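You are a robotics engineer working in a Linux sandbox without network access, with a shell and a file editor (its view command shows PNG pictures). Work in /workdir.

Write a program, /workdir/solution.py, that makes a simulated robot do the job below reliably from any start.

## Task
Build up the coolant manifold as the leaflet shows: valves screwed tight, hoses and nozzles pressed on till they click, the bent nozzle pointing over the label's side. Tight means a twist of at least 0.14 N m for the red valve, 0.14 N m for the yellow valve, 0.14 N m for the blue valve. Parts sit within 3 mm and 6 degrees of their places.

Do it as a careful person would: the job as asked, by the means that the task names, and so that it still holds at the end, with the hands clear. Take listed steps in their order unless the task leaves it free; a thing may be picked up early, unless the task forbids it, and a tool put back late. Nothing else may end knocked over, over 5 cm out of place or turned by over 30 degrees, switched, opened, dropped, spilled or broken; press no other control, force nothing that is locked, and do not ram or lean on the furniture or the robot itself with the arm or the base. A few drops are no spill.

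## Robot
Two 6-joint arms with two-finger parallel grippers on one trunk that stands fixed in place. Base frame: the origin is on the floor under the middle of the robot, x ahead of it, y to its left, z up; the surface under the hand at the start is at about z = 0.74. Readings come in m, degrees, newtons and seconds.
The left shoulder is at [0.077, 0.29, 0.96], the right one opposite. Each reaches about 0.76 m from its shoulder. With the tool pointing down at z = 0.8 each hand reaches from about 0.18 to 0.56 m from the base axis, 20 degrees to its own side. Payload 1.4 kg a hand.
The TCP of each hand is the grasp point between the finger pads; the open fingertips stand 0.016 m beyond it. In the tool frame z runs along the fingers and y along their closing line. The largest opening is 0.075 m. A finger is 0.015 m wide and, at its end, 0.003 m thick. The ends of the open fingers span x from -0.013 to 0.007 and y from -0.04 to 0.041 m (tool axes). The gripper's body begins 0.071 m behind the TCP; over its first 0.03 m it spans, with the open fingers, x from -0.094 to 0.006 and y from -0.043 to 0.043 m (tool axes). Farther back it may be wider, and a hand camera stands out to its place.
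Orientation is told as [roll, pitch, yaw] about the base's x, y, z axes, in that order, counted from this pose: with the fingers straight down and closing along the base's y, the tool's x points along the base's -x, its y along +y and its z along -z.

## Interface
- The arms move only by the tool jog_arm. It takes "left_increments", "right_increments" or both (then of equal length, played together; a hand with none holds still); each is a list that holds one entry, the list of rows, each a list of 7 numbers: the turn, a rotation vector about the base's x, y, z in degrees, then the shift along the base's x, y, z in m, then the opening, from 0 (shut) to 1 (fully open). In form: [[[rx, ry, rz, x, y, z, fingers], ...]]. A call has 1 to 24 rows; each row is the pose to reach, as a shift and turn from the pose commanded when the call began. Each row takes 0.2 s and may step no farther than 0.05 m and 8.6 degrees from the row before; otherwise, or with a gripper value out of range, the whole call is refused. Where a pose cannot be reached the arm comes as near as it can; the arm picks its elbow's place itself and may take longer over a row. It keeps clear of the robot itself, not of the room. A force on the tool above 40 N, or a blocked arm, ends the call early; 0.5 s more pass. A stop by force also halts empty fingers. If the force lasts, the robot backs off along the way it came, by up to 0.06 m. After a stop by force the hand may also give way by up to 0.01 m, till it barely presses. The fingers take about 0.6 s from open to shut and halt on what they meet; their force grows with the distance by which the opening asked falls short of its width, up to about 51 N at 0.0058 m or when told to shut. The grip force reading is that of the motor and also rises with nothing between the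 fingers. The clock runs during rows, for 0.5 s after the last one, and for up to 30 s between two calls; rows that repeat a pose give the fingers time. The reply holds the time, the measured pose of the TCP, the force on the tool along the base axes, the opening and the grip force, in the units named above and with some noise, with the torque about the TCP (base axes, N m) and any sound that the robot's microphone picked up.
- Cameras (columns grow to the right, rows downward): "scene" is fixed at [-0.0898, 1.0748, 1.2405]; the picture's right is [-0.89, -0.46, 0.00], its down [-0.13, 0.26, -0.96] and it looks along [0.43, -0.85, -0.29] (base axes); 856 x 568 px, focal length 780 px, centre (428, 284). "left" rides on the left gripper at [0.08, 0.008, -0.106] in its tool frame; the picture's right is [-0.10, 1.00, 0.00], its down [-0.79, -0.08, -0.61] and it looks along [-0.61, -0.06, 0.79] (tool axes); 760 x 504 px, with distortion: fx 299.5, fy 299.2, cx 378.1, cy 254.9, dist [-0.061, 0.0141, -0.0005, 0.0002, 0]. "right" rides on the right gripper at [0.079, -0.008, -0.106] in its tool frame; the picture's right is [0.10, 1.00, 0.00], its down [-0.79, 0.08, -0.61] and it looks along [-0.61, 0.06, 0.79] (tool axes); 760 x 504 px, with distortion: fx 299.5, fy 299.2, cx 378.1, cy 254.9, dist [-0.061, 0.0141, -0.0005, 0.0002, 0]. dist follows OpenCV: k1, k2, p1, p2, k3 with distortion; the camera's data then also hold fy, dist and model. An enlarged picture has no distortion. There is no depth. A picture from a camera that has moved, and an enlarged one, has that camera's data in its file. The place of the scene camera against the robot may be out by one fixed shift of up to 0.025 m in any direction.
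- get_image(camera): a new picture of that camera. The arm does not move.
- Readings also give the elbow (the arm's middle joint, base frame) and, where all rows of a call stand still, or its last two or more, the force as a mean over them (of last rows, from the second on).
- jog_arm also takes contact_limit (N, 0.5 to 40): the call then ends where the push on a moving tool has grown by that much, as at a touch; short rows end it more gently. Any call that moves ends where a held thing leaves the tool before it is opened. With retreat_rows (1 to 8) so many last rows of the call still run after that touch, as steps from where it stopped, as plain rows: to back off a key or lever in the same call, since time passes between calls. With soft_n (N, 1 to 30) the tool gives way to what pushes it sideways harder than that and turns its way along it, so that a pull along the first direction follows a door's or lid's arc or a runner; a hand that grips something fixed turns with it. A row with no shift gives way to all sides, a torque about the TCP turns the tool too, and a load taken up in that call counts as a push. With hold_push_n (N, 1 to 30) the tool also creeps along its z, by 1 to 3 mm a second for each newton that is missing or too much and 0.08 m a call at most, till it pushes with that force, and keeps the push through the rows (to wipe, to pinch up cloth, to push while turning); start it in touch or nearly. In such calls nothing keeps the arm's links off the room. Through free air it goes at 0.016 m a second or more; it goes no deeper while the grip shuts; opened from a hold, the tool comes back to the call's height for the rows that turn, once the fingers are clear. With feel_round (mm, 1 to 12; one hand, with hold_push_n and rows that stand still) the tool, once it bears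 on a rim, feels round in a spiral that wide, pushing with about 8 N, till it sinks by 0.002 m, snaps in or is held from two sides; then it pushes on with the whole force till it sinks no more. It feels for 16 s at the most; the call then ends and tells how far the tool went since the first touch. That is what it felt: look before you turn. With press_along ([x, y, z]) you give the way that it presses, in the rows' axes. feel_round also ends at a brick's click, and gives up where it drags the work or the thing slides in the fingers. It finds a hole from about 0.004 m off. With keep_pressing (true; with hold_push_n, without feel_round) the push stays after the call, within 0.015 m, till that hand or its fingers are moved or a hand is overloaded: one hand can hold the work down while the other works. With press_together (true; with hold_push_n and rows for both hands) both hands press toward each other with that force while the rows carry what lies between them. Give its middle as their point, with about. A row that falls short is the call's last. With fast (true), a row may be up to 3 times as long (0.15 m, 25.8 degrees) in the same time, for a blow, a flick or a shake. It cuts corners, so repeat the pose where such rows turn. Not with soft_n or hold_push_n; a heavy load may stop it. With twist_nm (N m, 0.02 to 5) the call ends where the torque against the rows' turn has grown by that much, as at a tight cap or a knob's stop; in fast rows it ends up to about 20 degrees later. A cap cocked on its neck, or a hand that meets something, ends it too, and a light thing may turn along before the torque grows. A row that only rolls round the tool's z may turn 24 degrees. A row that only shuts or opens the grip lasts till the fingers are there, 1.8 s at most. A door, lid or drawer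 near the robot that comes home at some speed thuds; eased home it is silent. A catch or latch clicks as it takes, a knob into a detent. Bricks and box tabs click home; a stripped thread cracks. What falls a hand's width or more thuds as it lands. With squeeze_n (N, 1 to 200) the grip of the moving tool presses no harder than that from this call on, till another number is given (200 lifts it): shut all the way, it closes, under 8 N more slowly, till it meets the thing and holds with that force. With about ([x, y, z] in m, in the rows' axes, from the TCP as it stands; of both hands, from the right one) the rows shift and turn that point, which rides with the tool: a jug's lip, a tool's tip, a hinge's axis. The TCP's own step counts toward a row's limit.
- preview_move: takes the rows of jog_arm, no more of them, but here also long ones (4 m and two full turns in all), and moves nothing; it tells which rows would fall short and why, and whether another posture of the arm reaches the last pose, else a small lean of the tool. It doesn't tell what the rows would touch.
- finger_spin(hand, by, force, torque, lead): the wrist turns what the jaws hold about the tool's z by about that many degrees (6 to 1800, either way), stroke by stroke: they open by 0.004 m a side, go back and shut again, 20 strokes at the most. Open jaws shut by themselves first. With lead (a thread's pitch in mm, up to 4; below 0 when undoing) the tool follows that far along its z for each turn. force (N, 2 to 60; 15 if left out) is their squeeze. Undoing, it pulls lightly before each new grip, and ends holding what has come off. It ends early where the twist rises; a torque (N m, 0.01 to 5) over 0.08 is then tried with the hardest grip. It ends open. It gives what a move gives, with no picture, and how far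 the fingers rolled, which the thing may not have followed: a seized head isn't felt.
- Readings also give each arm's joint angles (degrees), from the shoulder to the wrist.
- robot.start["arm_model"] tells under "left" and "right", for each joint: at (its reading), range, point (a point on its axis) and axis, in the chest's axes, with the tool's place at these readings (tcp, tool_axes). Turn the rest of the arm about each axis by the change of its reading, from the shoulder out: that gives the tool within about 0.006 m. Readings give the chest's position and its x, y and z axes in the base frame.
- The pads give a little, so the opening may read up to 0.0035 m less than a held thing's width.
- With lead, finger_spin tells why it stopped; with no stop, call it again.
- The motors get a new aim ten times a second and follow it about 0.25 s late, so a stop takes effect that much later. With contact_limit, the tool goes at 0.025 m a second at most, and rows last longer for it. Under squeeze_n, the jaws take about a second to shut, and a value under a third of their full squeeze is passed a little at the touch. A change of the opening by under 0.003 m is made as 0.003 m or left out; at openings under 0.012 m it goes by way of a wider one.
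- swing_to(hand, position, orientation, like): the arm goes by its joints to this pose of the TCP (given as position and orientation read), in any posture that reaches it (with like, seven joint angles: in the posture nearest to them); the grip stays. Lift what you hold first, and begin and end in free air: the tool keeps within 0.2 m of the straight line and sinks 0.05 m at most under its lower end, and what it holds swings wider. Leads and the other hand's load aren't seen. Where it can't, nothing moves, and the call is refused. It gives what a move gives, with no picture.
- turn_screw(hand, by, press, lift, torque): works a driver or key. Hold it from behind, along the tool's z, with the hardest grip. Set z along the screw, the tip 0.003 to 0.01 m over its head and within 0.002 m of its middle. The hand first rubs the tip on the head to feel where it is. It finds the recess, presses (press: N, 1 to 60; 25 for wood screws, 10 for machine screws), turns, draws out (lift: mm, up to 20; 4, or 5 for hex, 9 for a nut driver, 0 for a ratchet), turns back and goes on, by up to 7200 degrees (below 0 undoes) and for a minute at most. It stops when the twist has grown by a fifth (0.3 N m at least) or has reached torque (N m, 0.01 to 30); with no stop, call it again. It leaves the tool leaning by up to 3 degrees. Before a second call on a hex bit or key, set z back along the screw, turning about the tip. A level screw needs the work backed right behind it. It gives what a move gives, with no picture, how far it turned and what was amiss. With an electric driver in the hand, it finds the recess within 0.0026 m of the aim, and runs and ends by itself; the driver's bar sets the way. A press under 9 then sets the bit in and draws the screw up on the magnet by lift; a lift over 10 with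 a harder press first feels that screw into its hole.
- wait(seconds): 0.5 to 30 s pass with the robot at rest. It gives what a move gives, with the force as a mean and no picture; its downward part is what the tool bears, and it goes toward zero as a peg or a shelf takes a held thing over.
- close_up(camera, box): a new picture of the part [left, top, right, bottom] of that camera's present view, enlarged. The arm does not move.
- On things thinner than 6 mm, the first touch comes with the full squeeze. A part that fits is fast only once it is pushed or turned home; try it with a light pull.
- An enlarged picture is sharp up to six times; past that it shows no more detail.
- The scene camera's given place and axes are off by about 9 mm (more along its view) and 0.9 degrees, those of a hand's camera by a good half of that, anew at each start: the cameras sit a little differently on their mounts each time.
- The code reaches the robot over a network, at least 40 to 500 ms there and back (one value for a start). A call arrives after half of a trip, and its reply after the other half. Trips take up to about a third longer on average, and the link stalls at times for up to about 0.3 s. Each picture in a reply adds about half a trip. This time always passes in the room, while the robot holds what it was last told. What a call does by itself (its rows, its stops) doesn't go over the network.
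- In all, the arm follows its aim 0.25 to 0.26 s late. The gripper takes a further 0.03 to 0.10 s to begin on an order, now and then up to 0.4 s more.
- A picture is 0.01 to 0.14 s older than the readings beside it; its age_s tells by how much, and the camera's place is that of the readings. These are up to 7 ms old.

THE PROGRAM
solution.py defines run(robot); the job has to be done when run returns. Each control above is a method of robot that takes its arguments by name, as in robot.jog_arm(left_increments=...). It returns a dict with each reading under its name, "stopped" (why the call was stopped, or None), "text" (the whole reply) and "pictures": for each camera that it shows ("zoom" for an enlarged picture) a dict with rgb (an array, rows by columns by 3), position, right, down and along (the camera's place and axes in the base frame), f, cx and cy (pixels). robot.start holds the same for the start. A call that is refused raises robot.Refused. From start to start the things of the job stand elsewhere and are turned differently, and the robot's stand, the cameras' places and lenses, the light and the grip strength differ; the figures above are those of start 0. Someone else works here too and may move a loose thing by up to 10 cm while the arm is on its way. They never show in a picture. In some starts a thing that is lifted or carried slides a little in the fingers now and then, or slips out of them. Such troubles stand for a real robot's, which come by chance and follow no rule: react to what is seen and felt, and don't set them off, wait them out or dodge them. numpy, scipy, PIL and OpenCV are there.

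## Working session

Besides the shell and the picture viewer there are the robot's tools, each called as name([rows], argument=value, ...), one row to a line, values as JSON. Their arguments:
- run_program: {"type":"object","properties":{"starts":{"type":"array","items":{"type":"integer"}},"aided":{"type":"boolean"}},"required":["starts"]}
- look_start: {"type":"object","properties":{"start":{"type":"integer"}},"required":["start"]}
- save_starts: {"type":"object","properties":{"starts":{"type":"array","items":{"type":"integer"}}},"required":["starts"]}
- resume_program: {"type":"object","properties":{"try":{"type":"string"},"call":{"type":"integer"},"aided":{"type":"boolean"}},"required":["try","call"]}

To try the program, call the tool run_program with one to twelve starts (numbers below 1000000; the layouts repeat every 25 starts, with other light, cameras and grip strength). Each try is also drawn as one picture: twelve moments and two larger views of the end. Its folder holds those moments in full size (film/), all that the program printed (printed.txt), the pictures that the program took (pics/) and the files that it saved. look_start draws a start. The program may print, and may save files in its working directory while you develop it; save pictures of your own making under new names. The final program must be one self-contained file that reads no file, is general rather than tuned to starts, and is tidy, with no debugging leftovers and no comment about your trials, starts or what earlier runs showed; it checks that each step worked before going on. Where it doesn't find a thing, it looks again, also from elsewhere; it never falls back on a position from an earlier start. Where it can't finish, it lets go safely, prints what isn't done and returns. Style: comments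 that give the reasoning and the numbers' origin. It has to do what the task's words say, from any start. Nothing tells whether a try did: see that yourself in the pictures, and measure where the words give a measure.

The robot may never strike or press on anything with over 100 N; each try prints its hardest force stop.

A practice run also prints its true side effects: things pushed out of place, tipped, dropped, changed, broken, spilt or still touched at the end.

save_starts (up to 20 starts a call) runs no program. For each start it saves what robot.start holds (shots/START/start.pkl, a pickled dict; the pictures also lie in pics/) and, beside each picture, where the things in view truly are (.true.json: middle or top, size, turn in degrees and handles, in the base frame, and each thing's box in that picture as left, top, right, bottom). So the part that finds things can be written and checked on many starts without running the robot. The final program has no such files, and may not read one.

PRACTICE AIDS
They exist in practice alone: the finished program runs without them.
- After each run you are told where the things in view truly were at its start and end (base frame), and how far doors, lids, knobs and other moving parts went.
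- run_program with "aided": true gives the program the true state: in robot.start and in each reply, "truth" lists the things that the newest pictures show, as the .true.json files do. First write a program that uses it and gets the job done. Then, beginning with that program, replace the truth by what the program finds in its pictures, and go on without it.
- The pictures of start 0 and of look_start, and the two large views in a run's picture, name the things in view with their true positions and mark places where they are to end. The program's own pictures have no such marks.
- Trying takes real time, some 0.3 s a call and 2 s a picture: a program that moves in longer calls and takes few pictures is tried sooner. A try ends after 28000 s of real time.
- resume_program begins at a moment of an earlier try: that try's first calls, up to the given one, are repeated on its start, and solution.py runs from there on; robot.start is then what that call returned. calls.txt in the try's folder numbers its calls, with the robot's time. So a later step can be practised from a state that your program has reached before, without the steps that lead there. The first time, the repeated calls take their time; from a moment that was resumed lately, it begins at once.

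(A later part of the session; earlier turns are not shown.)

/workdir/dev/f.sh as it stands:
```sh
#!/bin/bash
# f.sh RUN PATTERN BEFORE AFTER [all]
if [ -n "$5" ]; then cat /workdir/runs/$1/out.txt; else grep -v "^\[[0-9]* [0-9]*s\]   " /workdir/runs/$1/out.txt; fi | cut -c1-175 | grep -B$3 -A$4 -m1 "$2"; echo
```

```bash
cd /workdir/dev; cat parts.py; cat final.py
```

```text
from calib import *
#BEGIN

# ---- Finding the parts ---------------------------------------------------------------------------------------------------

class Kind:
    """A part: its shape, and how it lies on a level top (tilt of its axis, height of its middle, turns about its axis),
    which follows from its shape. rests are all its ways of lying or standing; a hose may stand on its 12 mm board.
    turns are poses about its middle in all directions, for a part that has fallen onto or against something."""

    def __init__(self, name, body, colour, length, tilt, height, rolls=(0,)):
        self.name, self.body, self.colour, self.length = name, body, colour, length / 1000
        self.family = name.split()[1]
        self.round = self.family != 'nozzle' or colour == 'red'
        self.points = np.vstack([points for points, _ in body])
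        self.middle = np.array([0, 0, self.length / 2])
        self.tilt, self.height, self.rolls = tilt, TABLE + height / 1000, rolls
        self.rests = [shifted(T, self.height * UP) for T in self.tilted(tilt, rolls, 12)]
        if self.family != 'valve':
            self.rests += [shifted(about_z(turn), (TABLE + (0.012 if self.family == 'hose' else 0)) * UP)
                           for turn in range(0, 1 if self.round else 360, 20)]
        self.turns = [T for tilt in range(10, 180, 20) for T in self.tilted(tilt, range(0, 1 if self.round else 360, 30), 16)]

    def tilted(self, tilt, rolls, spacing):
        """Poses about the middle with the axis at this tilt, and so many degrees apart."""
        headings = np.linspace(0, 360, round(360 * np.sin(np.radians(tilt)) / spacing), endpoint=False)
        return [pose(rot([0, 0, heading]) @ rot([0, tilt, 0]) @ rot([0, 0, roll])) @ pose(p=-self.middle)
                for heading in headings for roll in rolls]


# In the leaflet's order. The first valve, hose and nozzle make one column, and so on.
VALVES = [Kind(colour + ' valve', valve(colour), colour, 61, 97, 13) for colour in COLOURS]
HOSES = [Kind(name + ' hose', hose(links), 'grey', 27.5 + 16 * links, 90, 11)
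         for name, links in (('long', 4), ('short', 2), ('medium', 3))]
NOZZLES = [Kind('jet nozzle', nozzle('red'), 'red', 45, 104, 8), Kind('fan nozzle', nozzle('yellow'), 'yellow', 43, 104, 9),
           Kind('bent nozzle', nozzle('blue'), 'blue', 38, 100, 9.5, (105, -105))]
KINDS = VALVES + HOSES + NOZZLES


def evidence(view, colour):
    """How much each pixel looks like this colour of part; hoses are told from paper and steel by being dark."""
    if colour != 'grey':
        return view.map(colour)
    if 'hose' not in view.maps:
        view.maps['hose'] = view.map('grey') * ramp(view.smooth[..., 1] / view.bench_level, 1.3, 1.05).astype(np.float32)
    return view.maps['hose']


class Patch:
    """The surroundings of one spot, as a camera aimed straight at it would show them, at 1.25 mm a pixel."""

    def __init__(self, view, spot, hidden, half=64):
        self.view = view
        self.axes = Rotation.align_vectors([unit(spot)], [UP])[0].as_matrix()
        self.f, self.half = norm(spot) / 0.00125, half
        self.uv = view.project(self.ray(np.stack(np.meshgrid(*[np.arange(2 * half + 1)] * 2), -1)))
        self.seen = (view.inside(self.uv) & (sample(hidden, self.uv) == 0)).astype(np.float32)
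        self.maps = {}

    def ray(self, uv):
        return np.concatenate([(uv - self.half) / self.f, np.ones_like(uv[..., :1])], -1) @ self.axes.T

    def project(self, P):
        P = P @ self.axes
        return P[..., :2] / P[..., 2:] * self.f + self.half

    def gain(self, colour):
        """+1 where a pixel has the colour, -1 where it has not, 0 where it is hidden."""
        if colour not in self.maps:
            self.maps[colour] = (2 * sample(evidence(self.view, colour), self.uv) - 1) * self.seen
        return self.maps[colour]

    def stencils(self, body, X):
        """The body's silhouette, colour by colour; its pieces are drawn from the farthest to the nearest."""
        masks = {}
        for points, colour in sorted(body, key=lambda piece: -apply(X, piece[0].mean(0))[2]):
            uv = self.project(apply(X, points))
            for other in masks.values():
                draw(other, uv, 0)
            draw(masks.setdefault(colour or 'brass', np.zeros(self.seen.shape, np.uint8)), uv)
        return masks

    def match(self, body, X, reach):
        """Slide the body's silhouette across the line of sight to where it covers most of its colours."""
        masks = self.stencils(body, X)
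        x, y, w, h = cv2.boundingRect(sum(masks.values()))
        if not w:
            return -np.inf, X
        score = sum(cv2.matchTemplate(np.pad(self.gain(colour), reach)[y:y + h + 2 * reach, x:x + w + 2 * reach],
                                      mask[y:y + h, x:x + w].astype(np.float32), cv2.TM_CCORR)
                    for colour, mask in masks.items())
        _, best, _, at = cv2.minMaxLoc(score)
        return best, shifted(X, self.axes[:, :2] @ (np.array(at) - reach) * 0.00125)

    def slide(self, kind, T, reach):
        """The same for a part at T in the base frame, which stays at its height."""
        C = self.view.camera
        score, X = self.match(kind.body, inv(C) @ T, reach)
        middle = apply(X, kind.middle)
        scale = (apply(T, kind.middle)[2] - C[2, 3]) / min(C[2, :3] @ middle, -0.001)
        return score, shifted(X, middle * (np.clip(scale, 0.8, 1.25) - 1))

    def spill(self, kind, X):
        """Pixels of the part's colour from 2 to 6 mm outside its silhouette: many, if it is a piece of a larger thing."""
        whole = sum(self.stencils(kind.body, X).values())
        return (self.gain(kind.colour)[grown(whole, 5) > grown(whole, 2)] > 0).sum()

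    def judge(self, body, X):
        """Pixels explained, their share of the visible silhouette, and the share of the silhouette that is visible."""
        masks = self.stencils(body, X)
        score = sum((self.gain(colour) * mask).sum() for colour, mask in masks.items())
        whole = sum(masks.values())
        seen = (whole * self.seen).sum()
        return score, score / max(seen, 1), seen / max(whole.sum(), 1)


class Sighting:
    """One reading of a part's pose in a picture. A true one has some 0.8 of its outline on edges and of its silhouette
    covered by its colour; a false one seldom has half of both, unless most of it is hidden."""

    def __init__(self, kind, view, X, edges, score, cover, visible):
        self.kind, self.view, self.X = kind, view, X
        self.edges, self.score, self.cover, self.visible = edges, score, cover, visible
        self.merit, self.support = score * (0.25 + edges), 0.0
        # Glints take away from the cover, which clear edges make up for.
        self.good = min(cover + 0.15 * (edges > 0.75), edges) > (0.55 if visible > 0.5 else 0.68) and visible > 0.25

    @property
    def pose(self):
        return self.view.camera @ self.X

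    @property
    def middle(self):
        return apply(self.pose, self.kind.middle)

    def compare(self, views, reach=4):
        """Add up what this reading explains in all these pictures, near ones counting most; it may be so many pixels off in
        each. Its support is the mean over those that show its place."""
        T, total, weights = self.pose, 0.0, 1.0
        for view, hidden in views:
            X = inv(view.camera) @ T
            middle = apply(X, self.kind.middle)
            if middle[2] > 0.1 and view.inside(view.project(middle), 5):
                patch = Patch(view, middle, hidden, 48)
                score, X = patch.match(self.kind.body, X, reach)
                weight = min(1, 0.35 / middle[2]) ** 2
                total += weight * max(0, score - 1.5 * patch.spill(self.kind, X))
                weights += weight * patch.judge(self.kind.body, X)[2]
        self.support = total / weights * ramp(self.edges, 0.4, 1.0) * (1 + 0.3 * self.visible)
        return total

    def plumb(self, views):
        """Move this reading along its line of sight to where the other pictures bear it out best, with its lowest point
        between the bench and the rings' top."""
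        X, middle, depth = self.X, apply(self.X, self.kind.middle), self.view.camera[2, 3] - self.middle[2]
        tries, low = [], apply(self.pose, self.kind.points)[:, 2].min()
        for level in TABLE + np.arange(-0.002, 0.043, 0.004):
            self.X = shifted(X, middle * (low - level) / depth)
            tries.append((self.compare([pair for pair in views if pair[0] is not self.view], 1), self.X))
        self.X = max(tries, key=lambda tried: tried[0])[1]
        self.compare(views)

    def covered_by(self, other):
        """Whether the other part, if it is there, accounts for the pixels that this reading comes from."""
        X = inv(self.view.camera) @ other.pose
        if norm(np.cross(apply(X, other.kind.middle), unit(apply(self.X, self.kind.middle)))) > 0.07:
            return False
        own = silhouette(self.view, self.kind.body, self.X)
        return (own & grown(silhouette(self.view, other.kind.body, X), 4)).sum() > 0.45 * own.sum()


def refine(kind, view, X, hidden, degrees=8, metres=0.005, first=4.0):
    """Fit the part's outline, starting from X, which is known to these degrees and metres in the base's axes. Edges are
    first sought within so many mm."""
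    middle = apply(X, kind.middle)
    axes = np.kron(np.eye(2), (view.camera @ X)[:3, :3])
    prior = axes.T @ spread(degrees, metres) @ axes
    if kind.round:
        prior[2], prior[:, 2], prior[2, 2] = 0, 0, 1e-8
    per_mm = view.f[0] / middle[2] / 1000
    reaches = [max(3, round(mm * per_mm)) for mm in first * np.array([1, 1, 0.6, 0.4, 0.25, 0.1, 0])]
    centred = pose(p=kind.middle)
    X, _, edges = fit(view, hidden, placed(kind.body, inv(centred)), X @ centred, prior, reaches)
    X = X @ inv(centred)
    return Sighting(kind, view, X, edges, *Patch(view, middle, hidden).judge(kind.body, X))


def identify(view, uv, kinds, hidden, level=None):
    """Those of these kinds of part that best explain what the picture shows round this pixel: at rest or, if a level is
    given, turned any way with their middle within a centimetre or so of it."""
    patch = Patch(view, apply(inv(view.camera), view.onto(uv, level or TABLE + 0.011)), hidden)
    most, degrees, metres = (7, 14, [0.008, 0.008, 0.012]) if level else (3, 8, 0.005)
    sightings = []
    for kind in kinds:
        tries = []
        for T in [shifted(T, level * UP) for T in kind.turns] if level else kind.rests:
            middle = apply(T, kind.middle)
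            tries.append(patch.slide(kind, shifted(T, view.onto(uv, middle[2]) - middle), 20))
        tries.sort(key=lambda entry: -entry[0])
        # Only the few best poses that differ by 30 degrees or more are worth fitting.
        taken = []
        for score, X in tries:
            same = [X[:3, 2] @ Y[:3, 2] > 0.85 and (kind.round or X[:3, 0] @ Y[:3, 0] > 0.7) for Y in taken]
            if score > max(80, 0.7 * tries[0][0]) and len(taken) < most and not any(same):
                taken.append(X)
        sightings += [refine(kind, view, X, hidden, degrees, metres) for X in taken]
    best = max([seen.merit for seen in sightings], default=0)
    return [seen for seen in sightings if seen.merit > 0.55 * best and seen.cover > 0.4 and seen.edges > 0.45]


def on_seat(view, hidden, kind, poses):
    """The reading, if there is one, that the part stands at one of these poses."""
    X = [inv(view.camera) @ T for T in poses]
    if not X or not view.inside(view.project(apply(X[0], kind.middle)), 10):
        return []
    patch = Patch(view, apply(X[0], kind.middle), hidden)
    X = max((patch.match(kind.body, start, 4) for start in X), key=lambda tried: tried[0])[1]
    seen = refine(kind, view, X, hidden, degrees=[4, 4, 10], metres=0.003)
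    return [seen] if seen.cover > 0.4 and seen.edges > 0.45 else []


def spots(view, colour, hidden, anywhere=False):
    """Pixels in the middle of part-sized patches (150 to 6000 square mm) of this colour that border on the bench or,
    anywhere, also on wood or on what is hidden. That leaves out the parts that the leaflet shows."""
    C = view.camera
    per_mm = view.f[0] / norm(view.onto(view.size / 2, TABLE) - C[:3, 3]) / 1000
    mask = ((evidence(view, colour) > 0.5) & (hidden == 0)).astype(np.uint8)
    mask = cv2.morphologyEx(mask, cv2.MORPH_OPEN, np.ones((max(3, round(3 * per_mm)),) * 2, np.uint8))
    _, labels, stats, centres = cv2.connectedComponentsWithStats(mask)
    ground = np.maximum(view.map('bench'), anywhere * np.maximum(view.map('wood'), 0.6 * hidden))
    found = []
    for k in np.nonzero(stats[1:, 4] > 40)[0] + 1:
        P = view.onto(centres[k], TABLE + 0.011)
        scale = view.f[0] / apply(inv(C), P)[2] / 1000
        if 150 < stats[k, 4] / scale ** 2 < 6000 and norm(P - C[:3, 3]) < 0.6:
            own = (labels == k).astype(np.uint8)
            rim = (grown(own, 5 * scale) > grown(own, 2 * scale)) & (anywhere | (hidden == 0))
            if rim.any() and ground[rim].mean() > 0.3:
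                found.append(centres[k])
    return found


def readings(view, hidden, kinds):
    """All readings of parts at rest, of these kinds of one colour, in a picture."""
    return [seen for uv in spots(view, kinds[0].colour, hidden) for seen in identify(view, uv, kinds, hidden)]


def assign(sightings, kinds):
    """Each kind takes its best reading that no other has taken; of all orders of choosing, the best in sum wins."""
    sightings, best = sorted(sightings, key=lambda seen: -seen.support), (0, {})
    for order in itertools.permutations(kinds):
        chosen = {}
        for kind in order:
            for seen in sightings:
                if seen.kind is kind and seen.support > 0 and not any(
                        seen.covered_by(other) or other.covered_by(seen) for other in chosen.values()):
                    chosen[kind] = seen
                    break
        best = max(best, (sum(seen.support for seen in chosen.values()), chosen), key=lambda entry: entry[0])
    return best[1]


def find_parts(views):
    """The parts at rest in (view, hidden pixels) pairs. One picture can't tell a standing hose from one that lies
    pointing away, so every reading of every picture is held against all the other pictures."""
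    found = {}
    for colour in (*COLOURS, 'grey'):
        alike = [kind for kind in KINDS if kind.colour == colour]
        sightings = [seen for view, hidden in views for seen in readings(view, hidden, alike)]
        for seen in sightings:
            seen.compare(views)
        found.update(assign(sightings, alike))
    return found
"""Builds the final solution.py: the modules without the debugging hooks."""
import ast, re, sys
out = ''
for f in 'kin vis shapes core calib parts world plan job hands'.split():
    s = open('/workdir/dev/' + f + '.py').read()
    if '#BEGIN' in s: s = s[s.index('#BEGIN') + 6:]
    for mark in ('#STOP', '#END'):
        if mark in s: s = s[:s.index(mark)]
    out += s.strip('\n') + '\n\n\n'
drop = set()
for node in ast.walk(ast.parse(out)):
    if isinstance(node, ast.Expr) and isinstance(node.value, ast.Call) and getattr(node.value.func, 'id', '') in ('note', 'show', 'peek', 'lag', 'checkpoint'):
        drop |= set(range(node.lineno, node.end_lineno + 1))
out = '\n'.join(l for n, l in enumerate(out.split('\n'), 1) if n not in drop)
out = re.sub(r'\n{4,}', '\n\n\n', out).rstrip('\n') + '\n'
out = re.sub(r'(?m)^(# ---- .*?) -+$', lambda m: (m.group(1) + ' ').ljust(124, '-'), out)
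tree = ast.parse(out)
open(sys.argv[1] if len(sys.argv) > 1 else '/workdir/solution.py', 'w').write(out)
L = out.split('\n')
print(len(L), 'lines', len(out), 'bytes')
for n, l in enumerate(L, 1):
    if len(l) > 124: print('long', n, len(l), l.strip()[:90])
    if l != l.rstrip(): print('trailing', n)
    if re.search(r'\b(trial|trials|run \d|start \d|layout|debug|truth|earlier run)', l): print('word', n, l)
# names that are never read
loads = {n.id for n in ast.walk(tree) if isinstance(n, ast.Name) and isinstance(n.ctx, ast.Load)} | {n.attr for n in ast.walk(tree) if isinstance(n, ast.Attribute) and isinstance(n.ctx, ast.Load)}
for n in ast.walk(tree):
    if isinstance(n, (ast.FunctionDef, ast.ClassDef)) and n.name not in loads and not n.name.startswith('__') and n.name != 'run': print('unused def', n.name)
    if isinstance(n, ast.Attribute) and isinstance(n.ctx, ast.Store) and n.attr not in loads: print('unused attr', n.attr, n.lineno)
    if isinstance(n, ast.FunctionDef):
        st = {x.id for x in ast.walk(n) if isinstance(x, ast.Name) and isinstance(x.ctx, ast.Store)} | {a.arg for a in n.args.args}
        ld = {x.id for x in ast.walk(n) if isinstance(x, ast.Name) and isinstance(x.ctx, ast.Load)}
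        for u in st - ld - {'_', 'self'}: print('unused in', n.name, u)
for n in tree.body:
    if isinstance(n, ast.Assign):
        for x in ast.walk(n):
            if isinstance(x, ast.Name) and isinstance(x.ctx, ast.Store) and x.id not in loads and x.id != '_': print('unused global', x.id)
import builtins
stores = {n.id for n in ast.walk(tree) if isinstance(n, ast.Name) and isinstance(n.ctx, ast.Store)} | {n.name for n in ast.walk(tree) if isinstance(n, (ast.FunctionDef, ast.ClassDef, ast.ExceptHandler))} | {a.arg for a in ast.walk(tree) if isinstance(a, ast.arg)} | {(a.asname or a.name) for a in ast.walk(tree) if isinstance(a, ast.alias)}
print('undefined', {n.id for n in ast.walk(tree) if isinstance(n, ast.Name)} - stores - set(dir(builtins)))
```

```bash
cd /workdir/dev; cat world.py; cat plan.py
```

```text
from parts import *
#BEGIN

# ---- What stands on the bench, and ways round it -------------------------------------------------------------------------

def solid(x, y, z, radius=0.0):
    """A box (ranges in mm) whose sides are grown by radius; with no extent in x and y it is a cylinder."""
    low, high = np.array([x, y, z], float).T / 1000
    return pose(p=(low + high) / 2), (high - low) / 2, radius / 1000


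def cylinder(z0, z1, radius, y=0.0):
    return solid((0, 0), (y, y), (z0, z1), radius)


def solids_of(kind, T):
    """A few simple solids that enclose a part at T."""
    length = kind.length * 1000
    own = {'valve': [cylinder(9, 23, 13.9), cylinder(23, 49, 12.2), cylinder(0, 61, 7)],
           'hose': [cylinder(0, length - 16, 11), cylinder(0, length, 7)],
           'nozzle': [cylinder(0, 17, 11), cylinder(0, length, 6.5)]}[kind.family]
    if not kind.round:
        blade, spout = solid((0, 0), (-13, 13), (27, 43), 3), solid((-18, 0), (0, 0), (25, 34), 4)
        own.append(blade if kind.colour == 'yellow' else spout)
    return [(T @ frame, half, radius) for frame, half, radius in own]


MANIFOLD_SOLIDS = ([solid((-19.5, 19.5), (-105, 105), (-20, BLOCK_TOP)), solid((-23.5, 23.5), (-129, 129), (-20, 3)),
                    solid((-15, 15), (-123, 123), (-20, 6)), solid((-8, 8), (-113, -105), (-20, 22))]
                   + [cylinder(0, RING_TOP, RING_RADIUS, port[1] * 1000) for port in PORTS.values()])
# The robot's own stand, in the base frame.
STAND = solid((-300, 165), (-500, 500), (0, 900))


def signed(a, b):
    """The distance to a corner's solid from the distances to its two faces; below zero inside."""
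    return np.hypot(np.maximum(a, 0), np.maximum(b, 0)) + np.minimum(np.maximum(a, b), 0)


def distance_to(solids, P):
    nearest = np.full(P.shape[:-1], 1.0)
    for frame, half, radius in solids:
        d = np.abs((P - frame[:3, 3]) @ frame[:3, :3]) - half
        across = signed(d[..., 0], d[..., 1]) - radius
        nearest = np.minimum(nearest, signed(across, d[..., 2]))
    return nearest


def finger_thickness(back):
    """In mm, this many mm behind the tip."""
    return 3.5 + 0.2 * back + 0.0015 * back ** 2


def hand_balls(gap):
    """The hand as balls (x, y, z, radius) in the tool frame: points on the fingers' faces, then the gripper's body, its
    motor, and the camera on its stalk. The sizes are the task's, filled in from pictures of the hand."""
    balls = []
    for back in (0, 7, 15, 24, 35, 50, 70, 87):
        for x in np.linspace(6, np.interp(back, [0, 35, 70], [-11, -42, -94]), 3 + back // 15):
            for out in (0, finger_thickness(back)):
                balls += [(x, side * (gap * 500 + out), 16 - back, 0) for side in (-1, 1)]
    balls += [(x, y, -86, 18) for x in (-80, -44, -8) for y in (-30, 0, 30)]
    balls += [(-44, 0, -125, 42), (-44, 0, -175, 42), (20, 0, -122, 13), (50, 0, -118, 13), (85, 0, -112, 21)]
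    return np.array(balls) / 1000


def padded(balls):
    """The body of the hand and the camera get a berth 6 mm wider than the fingers, whose place is better known."""
    return balls + np.outer(0.006 * ramp(-balls[:, 2], 0.0, 0.09), [0, 0, 0, 1])


def wrist_balls(hand, T):
    """The wrist as balls in the base frame, for tool poses T: its tilt motor stands 88 mm out from the hand's axis."""
    centre = T[..., :3, 3] + T[..., :3, :3] @ WRIST_IN_TOOL
    across = unit(np.cross(UP, centre - SHOULDER[hand]))
    out = unit(np.cross(T[..., :3, 2], across))
    back = np.cross(out, across)
    places = [centre + a * out + b * back for a, b in ((0.042, 0), (0.068, 0), (0.02, 0.07))]
    return np.stack(places, -2), np.array([0.042, 0.042, 0.054])


class Clutter:
    """A height map of all that stands on the bench and is neither the manifold nor a part."""
    CELL, CORNER, SHAPE = 0.0025, np.array([0.15, -0.7]), (320, 560)
    LEVELS = np.r_[0.016, 0.024, np.arange(0.035, 0.3, 0.03)]

    def __init__(self):
        self.grid = self.CORNER + self.CELL * np.stack(np.indices(self.SHAPE), -1)
        self.votes = np.zeros(self.SHAPE + (4,), np.float32)
        self.distances = None

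    def add(self, view, known):
        """Enter a picture's votes for each cell: free, taken, wood, paper. A cell is taken where the picture shows no bench
        both at its foot and 10 mm over it; known pixels don't vote, and steep views count most."""
        C = view.camera
        paper = ((view.map('wood') < 0.5) & (view.smooth.min(2) > 1.15 * view.bench_level)).astype(np.float32)
        free, usable = 0, 1
        for height in (0.001, 0.011):
            P = apply(inv(C), np.concatenate([self.grid, np.full(self.SHAPE + (1,), TABLE + height)], -1))
            uv = view.project(P)
            inside = view.inside(uv, 2) & (P[..., 2] > 0.55 * norm(P, axis=-1))
            free = np.maximum(free, inside * (sample(view.map('bench'), uv) > 0.5))
            usable = usable * inside * (sample(known, uv) == 0)
        usable = np.maximum(usable, free)
        steep = usable * ((C[2, 3] - TABLE) / norm(P, axis=-1)) ** 4
        taken = 1 - free
        votes = 2 * free, taken, taken * sample(view.map('wood'), uv), taken * sample(paper, uv)
        self.votes += np.stack(votes, -1) * steep[..., None]
        self.distances = None

    def forget(self, points):
        """Clear the cells under a part that was taken for clutter before it was found."""
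        mask = np.zeros(self.SHAPE, np.uint8)
        draw(mask, ((points[:, :2] - self.CORNER) / self.CELL)[:, ::-1])
        self.votes[(grown(mask, 4) > 0) & (self.votes[..., 2] < 0.5 * self.votes[..., 1])] = 0
        self.distances = None

    def heights(self):
        """Heights go by the stuff: 16 mm for the wooden holders and 35 mm for anything else, and 8 mm more well inside
        an outline, where pegs may stand. Paper at the back is a leaflet on its stand, which rises away at 55 degrees."""
        free, taken, wood, paper = np.moveaxis(self.votes, -1, 0)
        filled = cv2.morphologyEx((taken > free).astype(np.uint8), cv2.MORPH_OPEN, np.ones((3, 3), np.uint8))

        def share(votes):
            return cv2.blur(votes * filled, (9, 9)) / (cv2.blur(taken * filled, (9, 9)) + 1e-9)

        heights = np.where(share(wood) > 0.3, 0.016, 0.035) * filled
        heights[cv2.distanceTransform(filled, cv2.DIST_L2, 5) * self.CELL > 0.022] += 0.008
        sheet = cv2.morphologyEx((filled * share(paper) > 0.3).astype(np.uint8), cv2.MORPH_OPEN, np.ones((9, 9), np.uint8))
        sheet[self.grid[..., 0] < 0.5] = 0
        behind = np.maximum.accumulate(grown(sheet, 4) & filled, 0)
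        return np.maximum(heights, np.minimum(1.4 * self.CELL * behind.cumsum(0), 0.29))

    def distance(self, P):
        """From points to the nearest clutter, which is taken as a stack of slabs with their tops at LEVELS."""
        if self.distances is None:
            heights = self.heights()
            self.distances = np.stack([cv2.distanceTransform((heights <= below).astype(np.uint8), cv2.DIST_L2, 5)
                                       for below in np.r_[0, self.LEVELS[:-1] + 1e-4]], -1) * self.CELL - self.CELL
        cell = np.clip(np.round((P[..., :2] - self.CORNER) / self.CELL), 0, np.array(self.SHAPE) - 1).astype(int)
        across = np.minimum(self.distances[cell[..., 0], cell[..., 1]], 1)
        over = (P[..., 2:] - TABLE - self.LEVELS).astype(np.float32)
        return np.where((across > 0) & (over > 0), np.hypot(across, over), np.maximum(across, over)).min(-1)


class World:
    """Where everything is. A part is loose (with its pose in the base frame), placed on its seat but not yet done, or built
    (both with their pose in the manifold's frame). blocked holds the tool poses that an arm could not get to."""

    def __init__(self, calibration):
        self.calibration, self.clutter = calibration, Clutter()
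        self.loose, self.placed, self.built, self.blocked = {}, {}, {}, []

    @property
    def manifold(self):
        return self.calibration.manifold

    def supposing(self, loose=(), built=()):
        """The same world with some parts put elsewhere or fitted."""
        other = copy.copy(self)
        other.built = {**self.built, **dict(built)}
        other.loose = {kind: T for kind, T in {**self.loose, **dict(loose)}.items() if kind not in other.built}
        return other

    def fixed_body(self):
        """The manifold with all that is built on it."""
        return MANIFOLD + [piece for kind, T in self.built.items() for piece in placed(kind.body, T)]

    def solids(self, without=()):
        M = self.manifold
        things = [(kind, M @ T) for kind, T in {**self.built, **self.placed}.items()] + list(self.loose.items())
        return ([STAND] + [(M @ frame, half, radius) for frame, half, radius in MANIFOLD_SOLIDS]
                + [piece for kind, T in things if kind not in without for piece in solids_of(kind, T)])

    def distance(self, P, without=()):
        """From points to the nearest thing on the bench, but for these kinds of part; it is true up to 0.08 m."""
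        nearest = np.minimum(self.clutter.distance(P), 0.11)
        flat, out = P.reshape(-1, 3), nearest.reshape(-1)
        for piece in self.solids(without):
            reach = np.abs(piece[0][:3, :3]) @ (piece[1] + [piece[2], piece[2], 0]) + 0.08
            close = np.nonzero((np.abs(flat - piece[0][:3, 3]) < reach).all(1))[0]
            out[close] = np.minimum(out[close], distance_to([piece], flat[close]))
        return nearest

    def clearance(self, arm, T, balls, without=(), floor=True):
        """The least room round the wrist and these balls of the hand, for each tool pose."""
        wrist, radii = wrist_balls(arm.hand, T)
        P = np.concatenate([apply(T, balls[:, :3]), wrist], -2)
        nearest = self.distance(P, without)
        return ((np.minimum(nearest, P[..., 2] - TABLE) if floor else nearest) - np.r_[balls[:, 3], radii]).min(-1)

    def rise(self, arm, q, balls):
        """Joint angles straight up from q, every 20 mm, till the hand has 40 mm of room. Nothing on the bench overhangs, so
        this is the safe way out from among things, and in. A far-stretched arm draws in as it rises."""
        T = arm.fk(q)
        Q = np.array([q] + [arm.joints(shifted(T, up * UP), elbow=min(q[2], 45)) for up in np.arange(0.02, 0.25, 0.02)])
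        return list(Q[:np.minimum(self.clearance(arm, arm.fk(Q), balls), 0.04).argmax() + 1])

    def spare(self, arm, route, balls):
        """How much more room a route has than it needs: 35 mm, as a fast arm cuts corners, but less near its ends."""
        T = arm.fk(subdivide(arm.hand, route, 0.015, 6))
        room = self.clearance(arm, T, balls)
        gone = np.r_[0, np.cumsum(norm(np.diff(T[:, :3, 3], axis=0), axis=1))]
        needed = np.minimum(0.035, np.minimum(0.7 * room[0] + 0.25 * gone, 0.7 * room[-1] + 0.25 * (gone[-1] - gone)))
        return (room - needed)[1:-1].min(initial=1.0)

    def route(self, arm, goal, balls):
        """Joint waypoints to the goal: straight there if that is short and free, else up, across by the lowest free way,
        and down. The arm trails by a quarter of a second, so it stands for two rows before it goes down."""
        if near(arm.tool, arm.fk(goal), 0.06, 45) and self.spare(arm, [arm.q, goal], balls) >= 0:
            return [goal]
        up, down = self.rise(arm, arm.q, balls), self.rise(arm, goal, balls)[::-1]
        # The ways across: level, with the shoulder ever more raised, and at last by way of a high, drawn-in posture.
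        a, b, lift, high = up[-1], down[0], np.array([0, -1.0, 0, 0, 0, 0]), np.array([0, -10, 95, 20, 0, 0])
        ways = [[]] + [[(a + b) / 2 + angle * lift] for angle in (8, 16, 26)]
        ways += [[a + first * lift, b + last * lift]
                 for first, last in ((8, 8), (4, 18), (18, 4), (18, 18), (30, 30), (45, 45))]
        ways += [[high + keep * (a - high), high + keep * (b - high)]
                 for keep in ([1, 0, 0, 0, 1, 1], [1, 0, 0, 1, 1, 1], [1, 0.5, 0.5, 0.5, 1, 1])]
        best = -np.inf, []
        for way in ways:
            best = max(best, (self.spare(arm, [a, *way, b], balls), way), key=lambda entry: entry[0])
            if best[0] >= 0:
                break
        return up[1:] + best[1] + [b] * 2 * (len(down) > 1) + down
from world import *
#BEGIN

# ---- Choosing grasps -----------------------------------------------------------------------------------------------------

# Choices are made by cost. Each term is scaled to be about 1 where it is a nuisance and 10 where it gets risky.

# From the shapes: how deep a part sits in what takes it (a valve's thread, a socket over its ball), how far over that
# it rests when merely set on, and the thread's pitch, which is a valve's descent over its turns.
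DEPTHS = {'valve': 0.009, 'hose': 0.0122, 'nozzle': 0.0122}
RESTS = {'valve': 0.005, 'hose': 0.001, 'nozzle': 0.007}
PITCH = 0.0015
# Heights (mm) along a part at which it is a plain cylinder; the first is the best for fitting it.
HOLDS = {'valve': (40, 17), 'hose': (20.5, 36.5, 8, 52.5, 68.5), 'nozzle': (8.5, 6.5)}
# For work from above: the heights of a valve's body, of a hose's second link and of a nozzle's socket, and gaps that
# leave 9 mm to each side of a standing part, or 15 mm on the way to it.
TOP_HOLDS = {'valve': 0.040, 'hose': 0.0365, 'nozzle': 0.010}
VALVE_GAP, TOP_GAP, WIDE_GAP = 0.042, 0.040, 0.052
# The middle of the pads along the tool's x, and the fingertips' corners, from the spans that the task gives.
PAD = -0.003
TIP_CORNERS = np.array([[x, side, 0.016] for x in (-0.011, 0.006) for side in (-1, 1)])
# The leans at which a part can be held for fitting; beyond 85 degrees the camera would meet the bench.
LEANS = np.arange(15, 86, 5.0)
COLUMNS = [list(column) for column in zip(VALVES, HOSES, NOZZLES)]


def holds_of(kind):
    """The heights at which this part can be held; its last 15 mm are the ball."""
    return [height / 1000 for height in HOLDS[kind.family] if height < kind.length * 1000 - 15]


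def column_of(kind):
    return next(column for column in COLUMNS if kind in column)


def seat_of(kind):
    """Where the part belongs, in the manifold's frame."""
    column = column_of(kind)
    below = column[:column.index(kind)]
    height = sum(part.length - DEPTHS[part.family] for part in below) - DEPTHS[kind.family]
    return pose(p=PORTS[column[0].colour] + height * UP)


def resting(kind, turn=0.0):
    """Where the part stands before it is fast."""
    return shifted(seat_of(kind) @ about_z(turn), RESTS[kind.family] * UP)


def is_lying(T):
    """Whether a part's axis is nearer to level than to upright."""
    return abs(T[2, 2]) < 0.7


def grasp(heading, lean, height, depth=0.005, across=PAD):
    """The tool's pose in a part's frame when the axis, at this height, lies this deep between the pads. At a lean of 0 the
    fingers point along the part toward its foot; at 90 they point across it, with the camera toward the foot."""
    R = aiming(heading, lean)
< truncated lines 283-400 >
..., span + play)
                balls, way = padded(hand_balls(gap)), way_in(tool[pick])
                sunk = np.maximum(0, self.floor - lowest_corner(tool[pick], gap))
                at = shifted(tool[pick], way * (sunk / way[:, 2])[:, None])
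                rooms = [world.clearance(arm, shifted(at, lift), balls, [self.kind], floor=False)
                         for lift in (0, 0.02 * way, 0.05 * UP, 0.1 * UP)]
                room, low = np.min(rooms, 0), (apply(at, balls[:, :3])[..., 2] - balls[:, 3] - self.floor).min(-1)
                penalty += 15 * ramp(room, 0.007, 0.0) ** 2 + 6 * ramp(np.min(rooms[2:], 0), 0.03, 0.005)
                total = np.where((room > 0) & (low > -0.002), cost[pick] + penalty, np.inf)
                if np.isfinite(total.min()):
                    best = cheapest([best, Choice(total.min(), arm, gap, self, pick[total.argmin()])])
        return best


class Drags(Grasps):
    """Ways to draw a lying part nearer: with the hand nearly level, the back of a shut finger is laid on the part.
    A round part rolls along at half the finger's pace, so the pull is under twice what the tip reaches beyond it."""

    def __init__(self, kind, T, arm):
        self.kind, self.T, self.floor = kind, T, apply(T, kind.points)[:, 2].min()
        out = apply(T, kind.middle) - SHOULDER[arm.hand]
        headings = np.degrees(np.arctan2(out[1], out[0])) + np.arange(-30, 31, 10)
        leans, beyonds = range(40, 73, 4), range(8, 33, 4)
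        heading, lean, roll, beyond, self.height = grid(headings, leans, (-90, 90), beyonds, holds_of(kind))
        top = apply(T, np.outer(self.height, UP)) + 0.011 * UP
        R = aiming(heading, lean) @ turned(UP, roll)
        touch = np.c_[0 * beyond - 4, -np.sign(R[:, 2, 1]) * finger_thickness(beyond), 16 - beyond] / 1000
        self.G = inv(T) @ pose(R, top) @ pose(p=-touch)
        self.pull = -unit(R[:, :, 2] * [1, 1, 0]) * (2 * beyond[:, None] - 4) / 1000
        self.swing, self.width, self.span = pose(p=0 * touch), 0 * beyond, 0 * beyond
        self.cost = 0.8 * (32 - beyond) + 100 * np.abs(self.height - 0.45 * kind.length) + 0.05 * np.abs(lean - 60)
        self.cost[lowest_corner(T @ self.G, 0.0) < self.floor + 0.006] = np.inf


def fitting(world, arm, kind, G):
    """For parts held by the grasps G: the cost of this arm's best way to put them on their seat, and their turn then."""
    seat = world.manifold @ seat_of(kind)
    turns = np.arange(0, 360, 10.0)
    tool = (seat @ about_z(turns))[None] @ G[:, None]
    q, margin = arm.ik(np.stack([tool, shifted(tool, 0.04 * UP)]))
    margin = margin.min(0)
    cost = np.where(margin > 3, 12 * ramp(margin, 18, 3) ** 2 + np.abs(q[0, ..., 4:]) @ [0.05, 0.02], np.inf)
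    if not kind.round:
        cost += 0.02 * np.abs(off_turn(kind, turns))
    ok = np.isfinite(cost)
    room = world.clearance(arm, tool[ok], padded(hand_balls(0.036)), column_of(kind))
    cost[ok] += np.where(room > 0.002, 15 * ramp(room, 0.015, 0.002) ** 2, np.inf)
    return cost.min(1), turns[cost.argmin(1)]


def off_turn(kind, turn):
    """How far a nozzle is turned from where it should point; the fan looks the same after half a turn."""
    period = 180 if kind.colour == 'yellow' else 360
    return (turn + period / 2) % period - period / 2


def lean_costs(world, arm, kind, height):
    """The cost of fitting a part that is held at this height, for each of LEANS; 45 degrees both shows and presses well."""
    return fitting(world, arm, kind, grasp(0, LEANS, height))[0] + 0.15 * np.abs(LEANS - 45)


def unlike(tool, aimed):
    """The cost of changing from the grasp over which the hand already stands."""
    return 0.0 if aimed is None else 0.15 * norm(rotvec(tool[:, :3, :3] @ aimed[:3, :3].T), axis=1)


def plan_any(world, arms, kind, aimed=None):
    """The safest way to take the part at all: near its middle, and so that the hand can lay it flat."""
    grasps = Grasps(kind, world.loose[kind], (-30, -15, 0, 15, 30))
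    extra = 60 * np.abs(grasps.height - 0.45 * kind.length) + unlike(grasps.T @ grasps.G, aimed)
    extra += 0.2 * np.fmax(0, np.abs(np.abs(grasps.lean) - 90) - 50)
    return cheapest(grasps.best(world, arm, extra) for arm in arms)


def plan_drag(world, arms, kind, aimed=None):
    """The best way to draw a lying part toward the robot, with room for the hand and for the part all the way."""
    choices, middle = [], apply(world.loose[kind], kind.middle)
    for arm in arms if is_lying(world.loose[kind]) else ():
        drags = Drags(kind, world.loose[kind], arm)
        tool, extra = drags.T @ drags.G, np.full(len(drags.G), np.inf)
        ok = arm.ik(tool)[1] > 1.5
        room = world.clearance(arm, shifted(tool[ok], drags.pull[ok]), padded(hand_balls(0.0)), [kind], floor=False)
        room = np.minimum(room, world.distance(middle + drags.pull[ok], [kind]) - 0.008)
        extra[ok] = np.where(room > 0, 15 * ramp(room, 0.01, 0.0) ** 2, np.inf)
        choices.append(drags.best(world, arm, extra + unlike(tool, aimed)))
    return cheapest(choices)


def plan_direct(world, arms, kind, aimed=None):
    """The best way to take the part so that the same hand can fit it, with its camera on the socket's side."""
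    grasps, choices = Grasps(kind, world.loose[kind]), []
    for arm in arms:
        extra = np.full(len(grasps.G), np.inf)
        for height in set(grasps.height[grasps.lean > 0]):
            if kind.family != 'valve' or height > 0.024:
                costs = lean_costs(world, arm, kind, height) + 150 * abs(height - HOLDS[kind.family][0] / 1000)
                for lean, cost in zip(LEANS, costs):
                    extra[(grasps.lean == lean) & (grasps.height == height)] = cost
        # Fingertips that stand out over 5 mm below the part would meet what it goes onto.
        extra[lowest_corner(grasps.G, grasps.width) < -0.0052] = np.inf
        choices.append(grasps.best(world, arm, extra + grasps.shallow + unlike(grasps.T @ grasps.G, aimed)))
    return cheapest(choices)


def in_sight(world, arm, tool, kind, T, without):
    """For each tool pose, the share of the axis of a part at T that nothing hides from the hand's camera."""
    eye = (tool @ arm.mount)[:, None, None, :3, 3]
    axis = apply(T, np.outer(np.linspace(0.1, 0.9, 5) * kind.length, UP))
    rays = axis + (eye - axis) * np.linspace(0.06, 0.9, 22)[:, None, None]
    return ramp(world.distance(rays, without).min(1), -0.003, 0.005).mean(1)


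def plan_outlook(world, kind, choice):
    """The pose and gap from which to look at a part: over the grasp, where the errors are those of the grasp, unless
    from there the part is hidden, seen end on or has the manifold behind it. The fingers open, to be out of the picture."""
    arm, T, over, gap = choice.arm, world.loose[kind], choice.over, min(0.075, choice.gap + 0.025)
    turn, lift, upright = grid((0, -20, 20, -40, 40, -70, 70), (0, 0.04, 0.08), (0, 0.5, 1))
    middle, raising = apply(T, kind.middle), Rotation.align_vectors([-UP], [over[:3, 2]])[0].as_rotvec(degrees=True)
    tool = pose(turned(UP, turn) @ turned(raising, upright), middle + np.outer(lift, UP)) @ shifted(over, -middle)
    sight = middle - (tool @ arm.mount)[:, :3, 3]
    behind = middle + sight * (TABLE + 0.002 - middle[2]) / np.minimum(sight[:, 2:], -0.01)
    cost = 0.01 * np.abs(turn) + 8 * lift + 0.02 * upright * norm(raising)
    cost += 3 * ramp(in_sight(world, arm, tool, kind, T, [kind]), 0.7, 0)
    cost += 2 * ramp(distance_to(world.solids(KINDS), behind), 0.008, -0.005)
    cost += 2 * ramp(np.abs(unit(sight) @ T[:3, 2]), 0.85, 0.97)
    room = world.clearance(arm, tool, padded(hand_balls(gap)))
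    cost += np.where((arm.ik(tool)[1] > 1) & (room > 0.008), 1.5 * ramp(room, 0.02, 0.008), np.inf)
    return (tool[cost.argmin()], gap) if np.isfinite(cost.min()) else (over, choice.gap)


def settled(kind, T):
    """How a part comes to lie that is let go of at T."""
    across, middle = unit(np.cross(UP, T[:3, 2])), apply(T, kind.middle)
    middle[2] = kind.height
    tipping = rot(across * (kind.tilt - np.degrees(np.arccos(T[2, 2]))))
    return pose(tipping @ T[:3, :3], middle) @ pose(p=-kind.middle)


def plan_laying(world, arms, arm, kind, H, pitch):
    """Where to let go of a part that this arm holds at H, pitched so far from how it will lie, so that it can then be taken
    for fitting: its pose, or None. The places lie between the robot and the manifold, where both arms reach well."""
    x, y, heading = grid(np.arange(0.27, 0.44, 0.03), np.arange(-0.32, 0.33, 0.04), np.arange(0, 360, 15))
    centred = pose(turned(UP, heading) @ rot([0, kind.tilt, 0]), np.c_[x, y, np.full_like(x, TABLE + 0.011)])
    lying = centred @ pose(p=-kind.middle)
    height, later = HOLDS[kind.family][0] / 1000, np.full(len(x), 60.0)
    for other in arms:
        for lean, cost in zip(LEANS, lean_costs(world, other, kind, height)):
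            if lean > kind.tilt - 42 and np.isfinite(cost):
                tool = lying @ grasp(0, lean, height)
                later = np.minimum(later, cost + 40 * ramp(margin_of(other, tool), 25, 0) ** 2)
    room = world.distance(apply(lying, np.outer(np.linspace(0, kind.length, 4), UP)), [kind]).min(1)
    ports = norm(lying[:, None, :2, 3] - apply(world.manifold, list(PORTS.values()))[:, :2], axis=2).min(1)
    later += np.where(room > 0.025, 15 * ramp(room, 0.07, 0.025) + 8 * ramp(ports, 0.18, 0.1), np.inf)
    later += 10 * norm(lying[:, :2, 3] - arm.tool[:2, 3], axis=1)
    # Of the rolls about its axis, those that leave the fingers level and upright; a nozzle rocks back from 30 degrees.
    rolls = np.arange(0, 360, 15.0)
    rests = np.array(kind.rolls if kind.colour == 'blue' else (0, 180))
    rock = 0 * rolls if kind.round else np.abs((rolls[:, None] - rests + 180) % 360 - 180).min(1)
    T = (centred @ pose(rot([0, pitch, 0])) @ pose(p=-kind.middle))[:, None] @ about_z(rolls)
    tool = T @ inv(H)
    # The part comes down till it or an opening finger meets the bench; in the second case it has a little way to fall.
    foot = apply(T[0], kind.points)[..., 2].min(1)
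    lift = TABLE - np.minimum(foot, lowest_corner(tool[0], arm.gap + 0.008))
    T, tool, fall = shifted(T, np.outer(lift, UP)), shifted(tool, np.outer(lift, UP)), foot + lift - TABLE
    margin = margin_of(arm, tool)
    cost = later[:, None] + 0.01 * rock ** 2 + 1500 * fall + 20 * (1 + tool[..., 2, 2]) + 12 * ramp(margin, 14, 3) ** 2
    balls = padded(hand_balls(min(0.075, arm.gap + 0.02)))
    low = (apply(tool[0], balls[:, :3])[..., 2] - balls[:, 3])[:, balls[:, 2] < -0.02].min(1)
    cost[(margin < 3) | (tool[..., 2, 2] > -0.4) | (low < TABLE)] = np.inf
    order = np.argsort(cost, axis=None)[:min(600, np.isfinite(cost).sum())]
    T, tool, cost = T.reshape(-1, 4, 4)[order], tool.reshape(-1, 4, 4)[order], cost.ravel()[order]
    clear = world.clearance(arm, tool, balls, [kind], floor=False) > 0.008
    # A dozen of the best get the full test.
    T, cost = T[clear][:48:4], cost[clear][:48:4]
    for k, candidate in enumerate(T):
        then = plan_direct(world.supposing(loose={kind: settled(kind, candidate)}), arms, kind)
        cost[k] += then.cost if then else 100
    return T[cost.argmin()] if len(T) else None


def sweeps(world, arm, kind, gap, elbow=0):
    """The unbroken ranges of heading through which this arm can turn about a standing part, with the elbow bent by so
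    many degrees or more: (lean, headings, joints)."""
    leans, headings = np.arange(5, 61, 5.0), np.arange(-180, 181, 5.0)
    lean, heading = grid(leans, headings)
    tool = world.manifold @ seat_of(kind) @ grasp(heading, lean, TOP_HOLDS[kind.family])
    q, margin = arm.ik(tool)
    ok = (margin > 7) & (np.abs(q[:, 4]) < 60) & (q[:, 2] > elbow)
    ok[ok] = world.clearance(arm, tool[ok], padded(hand_balls(gap)), column_of(kind)) > 0.004
    for lean, row, joints in zip(leans, ok.reshape(len(leans), -1), q.reshape(len(leans), -1, 6)):
        for first, end in np.flatnonzero(np.diff(np.r_[0, row, 0])).reshape(-1, 2):
            yield lean, headings[first:end], joints[first:end]


def plan_screwing(world, arms, kind, present):
    """The arm, lean and end headings of the longest stroke, or None; the arm that is there already gets 25 degrees' credit.
    Strokes with a nearly straight elbow are the last resort, as the hand then strays from its readings."""
    for elbow in (50, 0):
        plans = [(headings[-1] - headings[0] - 0.8 * lean + 25 * (arm is present), arm, lean, headings[-1], headings[0])
                 for arm in arms for lean, headings, _ in sweeps(world, arm, kind, VALVE_GAP, elbow) if len(headings) > 6]
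        if plans:
            return max(plans, key=lambda plan: plan[0])[1:]
    return None


def plan_pressing(world, arms, kind, turn, present):
    """A grasp from above on a part that stands at this turn, from which it can be turned right (or nearer to that) and
    pressed hard: the arm, lean, heading, and the least and the greatest heading that it may be turned to."""
    plans, needed = [], 0.0 if kind.round else -off_turn(kind, turn)
    for arm in arms:
        for lean, headings, q in sweeps(world, arm, kind, TOP_GAP):
            # At both ends of the turn, the hand needs a way in or out, and a view of the part.
            tool, column = arm.fk(q), column_of(kind)
            half_out, out = (shifted(tool, far * way_out(tool)) for far in (0.025, 0.055))
            room = np.minimum(world.clearance(arm, half_out, padded(hand_balls(TOP_GAP)), column),
                              world.clearance(arm, out, padded(hand_balls(WIDE_GAP)), column))
            way = 20 * ramp(room, 0.01, -0.005) ** 2 + 20 * ramp(arm.ik(out)[1], 5, -5)
            way += 15 * ramp(in_sight(world, arm, tool, kind, world.manifold @ seat_of(kind), column), 0.6, 0.2)
            # It presses best where it is stiff, and the commands for 26 N have to lie within the joints' limits.
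            per_newton, give = yielding(q, np.zeros((len(q), 3)))
            wound = q + 26 * per_newton
            spare = np.minimum(wound - LIMITS[:, 0], LIMITS[:, 1] - wound).min(1)
            pressing = 2 * give + 10 * ramp(spare, 4, -8) + np.abs(q[:, 4:]) @ [0.05, 0.01]
            ends = np.clip(headings + needed, headings[0], headings[-1])
            short = np.abs(ends - headings - needed)
            cost = way + np.interp(ends, headings, way + pressing) + 0.3 * short + 15 * (short > 0.5)
            cost += 6 * (arm is not present) + 0.02 * np.abs(q - arm.q).max(1)
            cost += 4 * ramp(np.minimum(ends - headings[0], headings[-1] - ends), 15, 0)
            for error in (-8, 8):
                cost[pinches(kind, grasp(headings - turn + error, lean, TOP_HOLDS[kind.family], 0.007))] = np.inf
            plans.append((cost.min(), arm, lean, headings[cost.argmin()], headings[0], headings[-1]))
    best = min(plans, key=lambda plan: plan[0], default=[np.inf])
    return best[1:] if np.isfinite(best[0]) else None
```

```bash
cd /workdir/dev; python3 final.py /tmp/final_try.py; ./f.sh 072_start814 "force" 12 8 | cut -c1-220 | tail -60
```

```text
2713 lines 146463 bytes
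long 958 126 self.turns = [T for tilt in range(10, 180, 20) for T in self.tilted(tilt, range(0, 1 if se
long 2023 129 top = [piece for piece in self.world.fixed_body() if piece[1]] + [(block([-16, 16], [-102,
long 2028 129 own = cv2.morphologyEx((shows > alike).astype(np.uint8), cv2.MORPH_OPEN, np.ones((round(3 
long 2111 127 seen = max((refine(kind, view, start, hidden, degrees, metres, first=5) for start in (X, p
undefined set()
[378 916s] gauge [0.89 0.7  1.  ] [0.2 0.1 5.5] [0.1 0.2 5.6] tilt 0.5 turn -28.7
[412 1035s] gauge [0.85 0.66 1.  ] [0.5 0.1 0.1] [0.2 0.3 0.5] tilt 0.6 turn -28.7
[413 1038s] next long hose 2.4 15
[415 1045s] sight long hose True [0.87 0.97 1.  ] [ 2.2 -1.5 -1.9] tilt 1 z 794.2
[415 1045s] pick long hose right cost 2.5 gap 0.036 slant 0 lean 45 skew 0 q [ -1.  37. 113. -14.  -0.  -0.]
[425 1067s] LET GO long hose [ -3.57  76.59 176.33]
[425 1067s] TROUBLE the long hose was let go
[430 1080s] found long hose [525.55  62.79 750.17] [  60.74   17.53 -166.16] [  0.79   0.79 292.95] tilt 89
[430 1080s] next long hose None 15
[430 1080s] aside long hose 1.0 2.6
[432 1096s] sight long hose True [0.83 0.9  0.98] [ 2.1 -1.2 -1. ] tilt 89 z 749.2
[432 1096s] pick long hose left cost 1.6 gap 0.036 slant -6 lean 80 skew 0 q [-24.  66.  53.  53.  -6. -70.]
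[435 1102s] STOP stopped in row 3 (left hand): the force on the tool passed its limit at 40 N (the readings are from after the stop); the commanded pose is now the measured on
[439 1109s] lay long hose [300.    80.   754.48] heading 60 q [-45.  35. 112.  36.  10.  75.]
[447 1133s] next long hose 1.6 27
[450 1144s] sight long hose True [0.81 0.97 1.  ] [ 0.4  1.5 -0.7] tilt 90 z 750.3
[450 1144s] pick long hose left cost 1.8 gap 0.036 slant 0 lean 55 skew 0 q [-23.  41. 121.  23.  35. -82.]
[458 1158s] held long hose 0.96 [ 1.  -0.   0.3  0.1 -1.2  0.1] gap 0.0212
[458 1158s] put long hose [0.08] [330.]
[459 1163s] STOP stopped in row 16 (left hand): the held thing left the tool; the commanded pose is now the measured one [-30.  11. 121.  -5.   8. -13.]
[459 1163s] TROUBLE the long hose is not in the fingers
```

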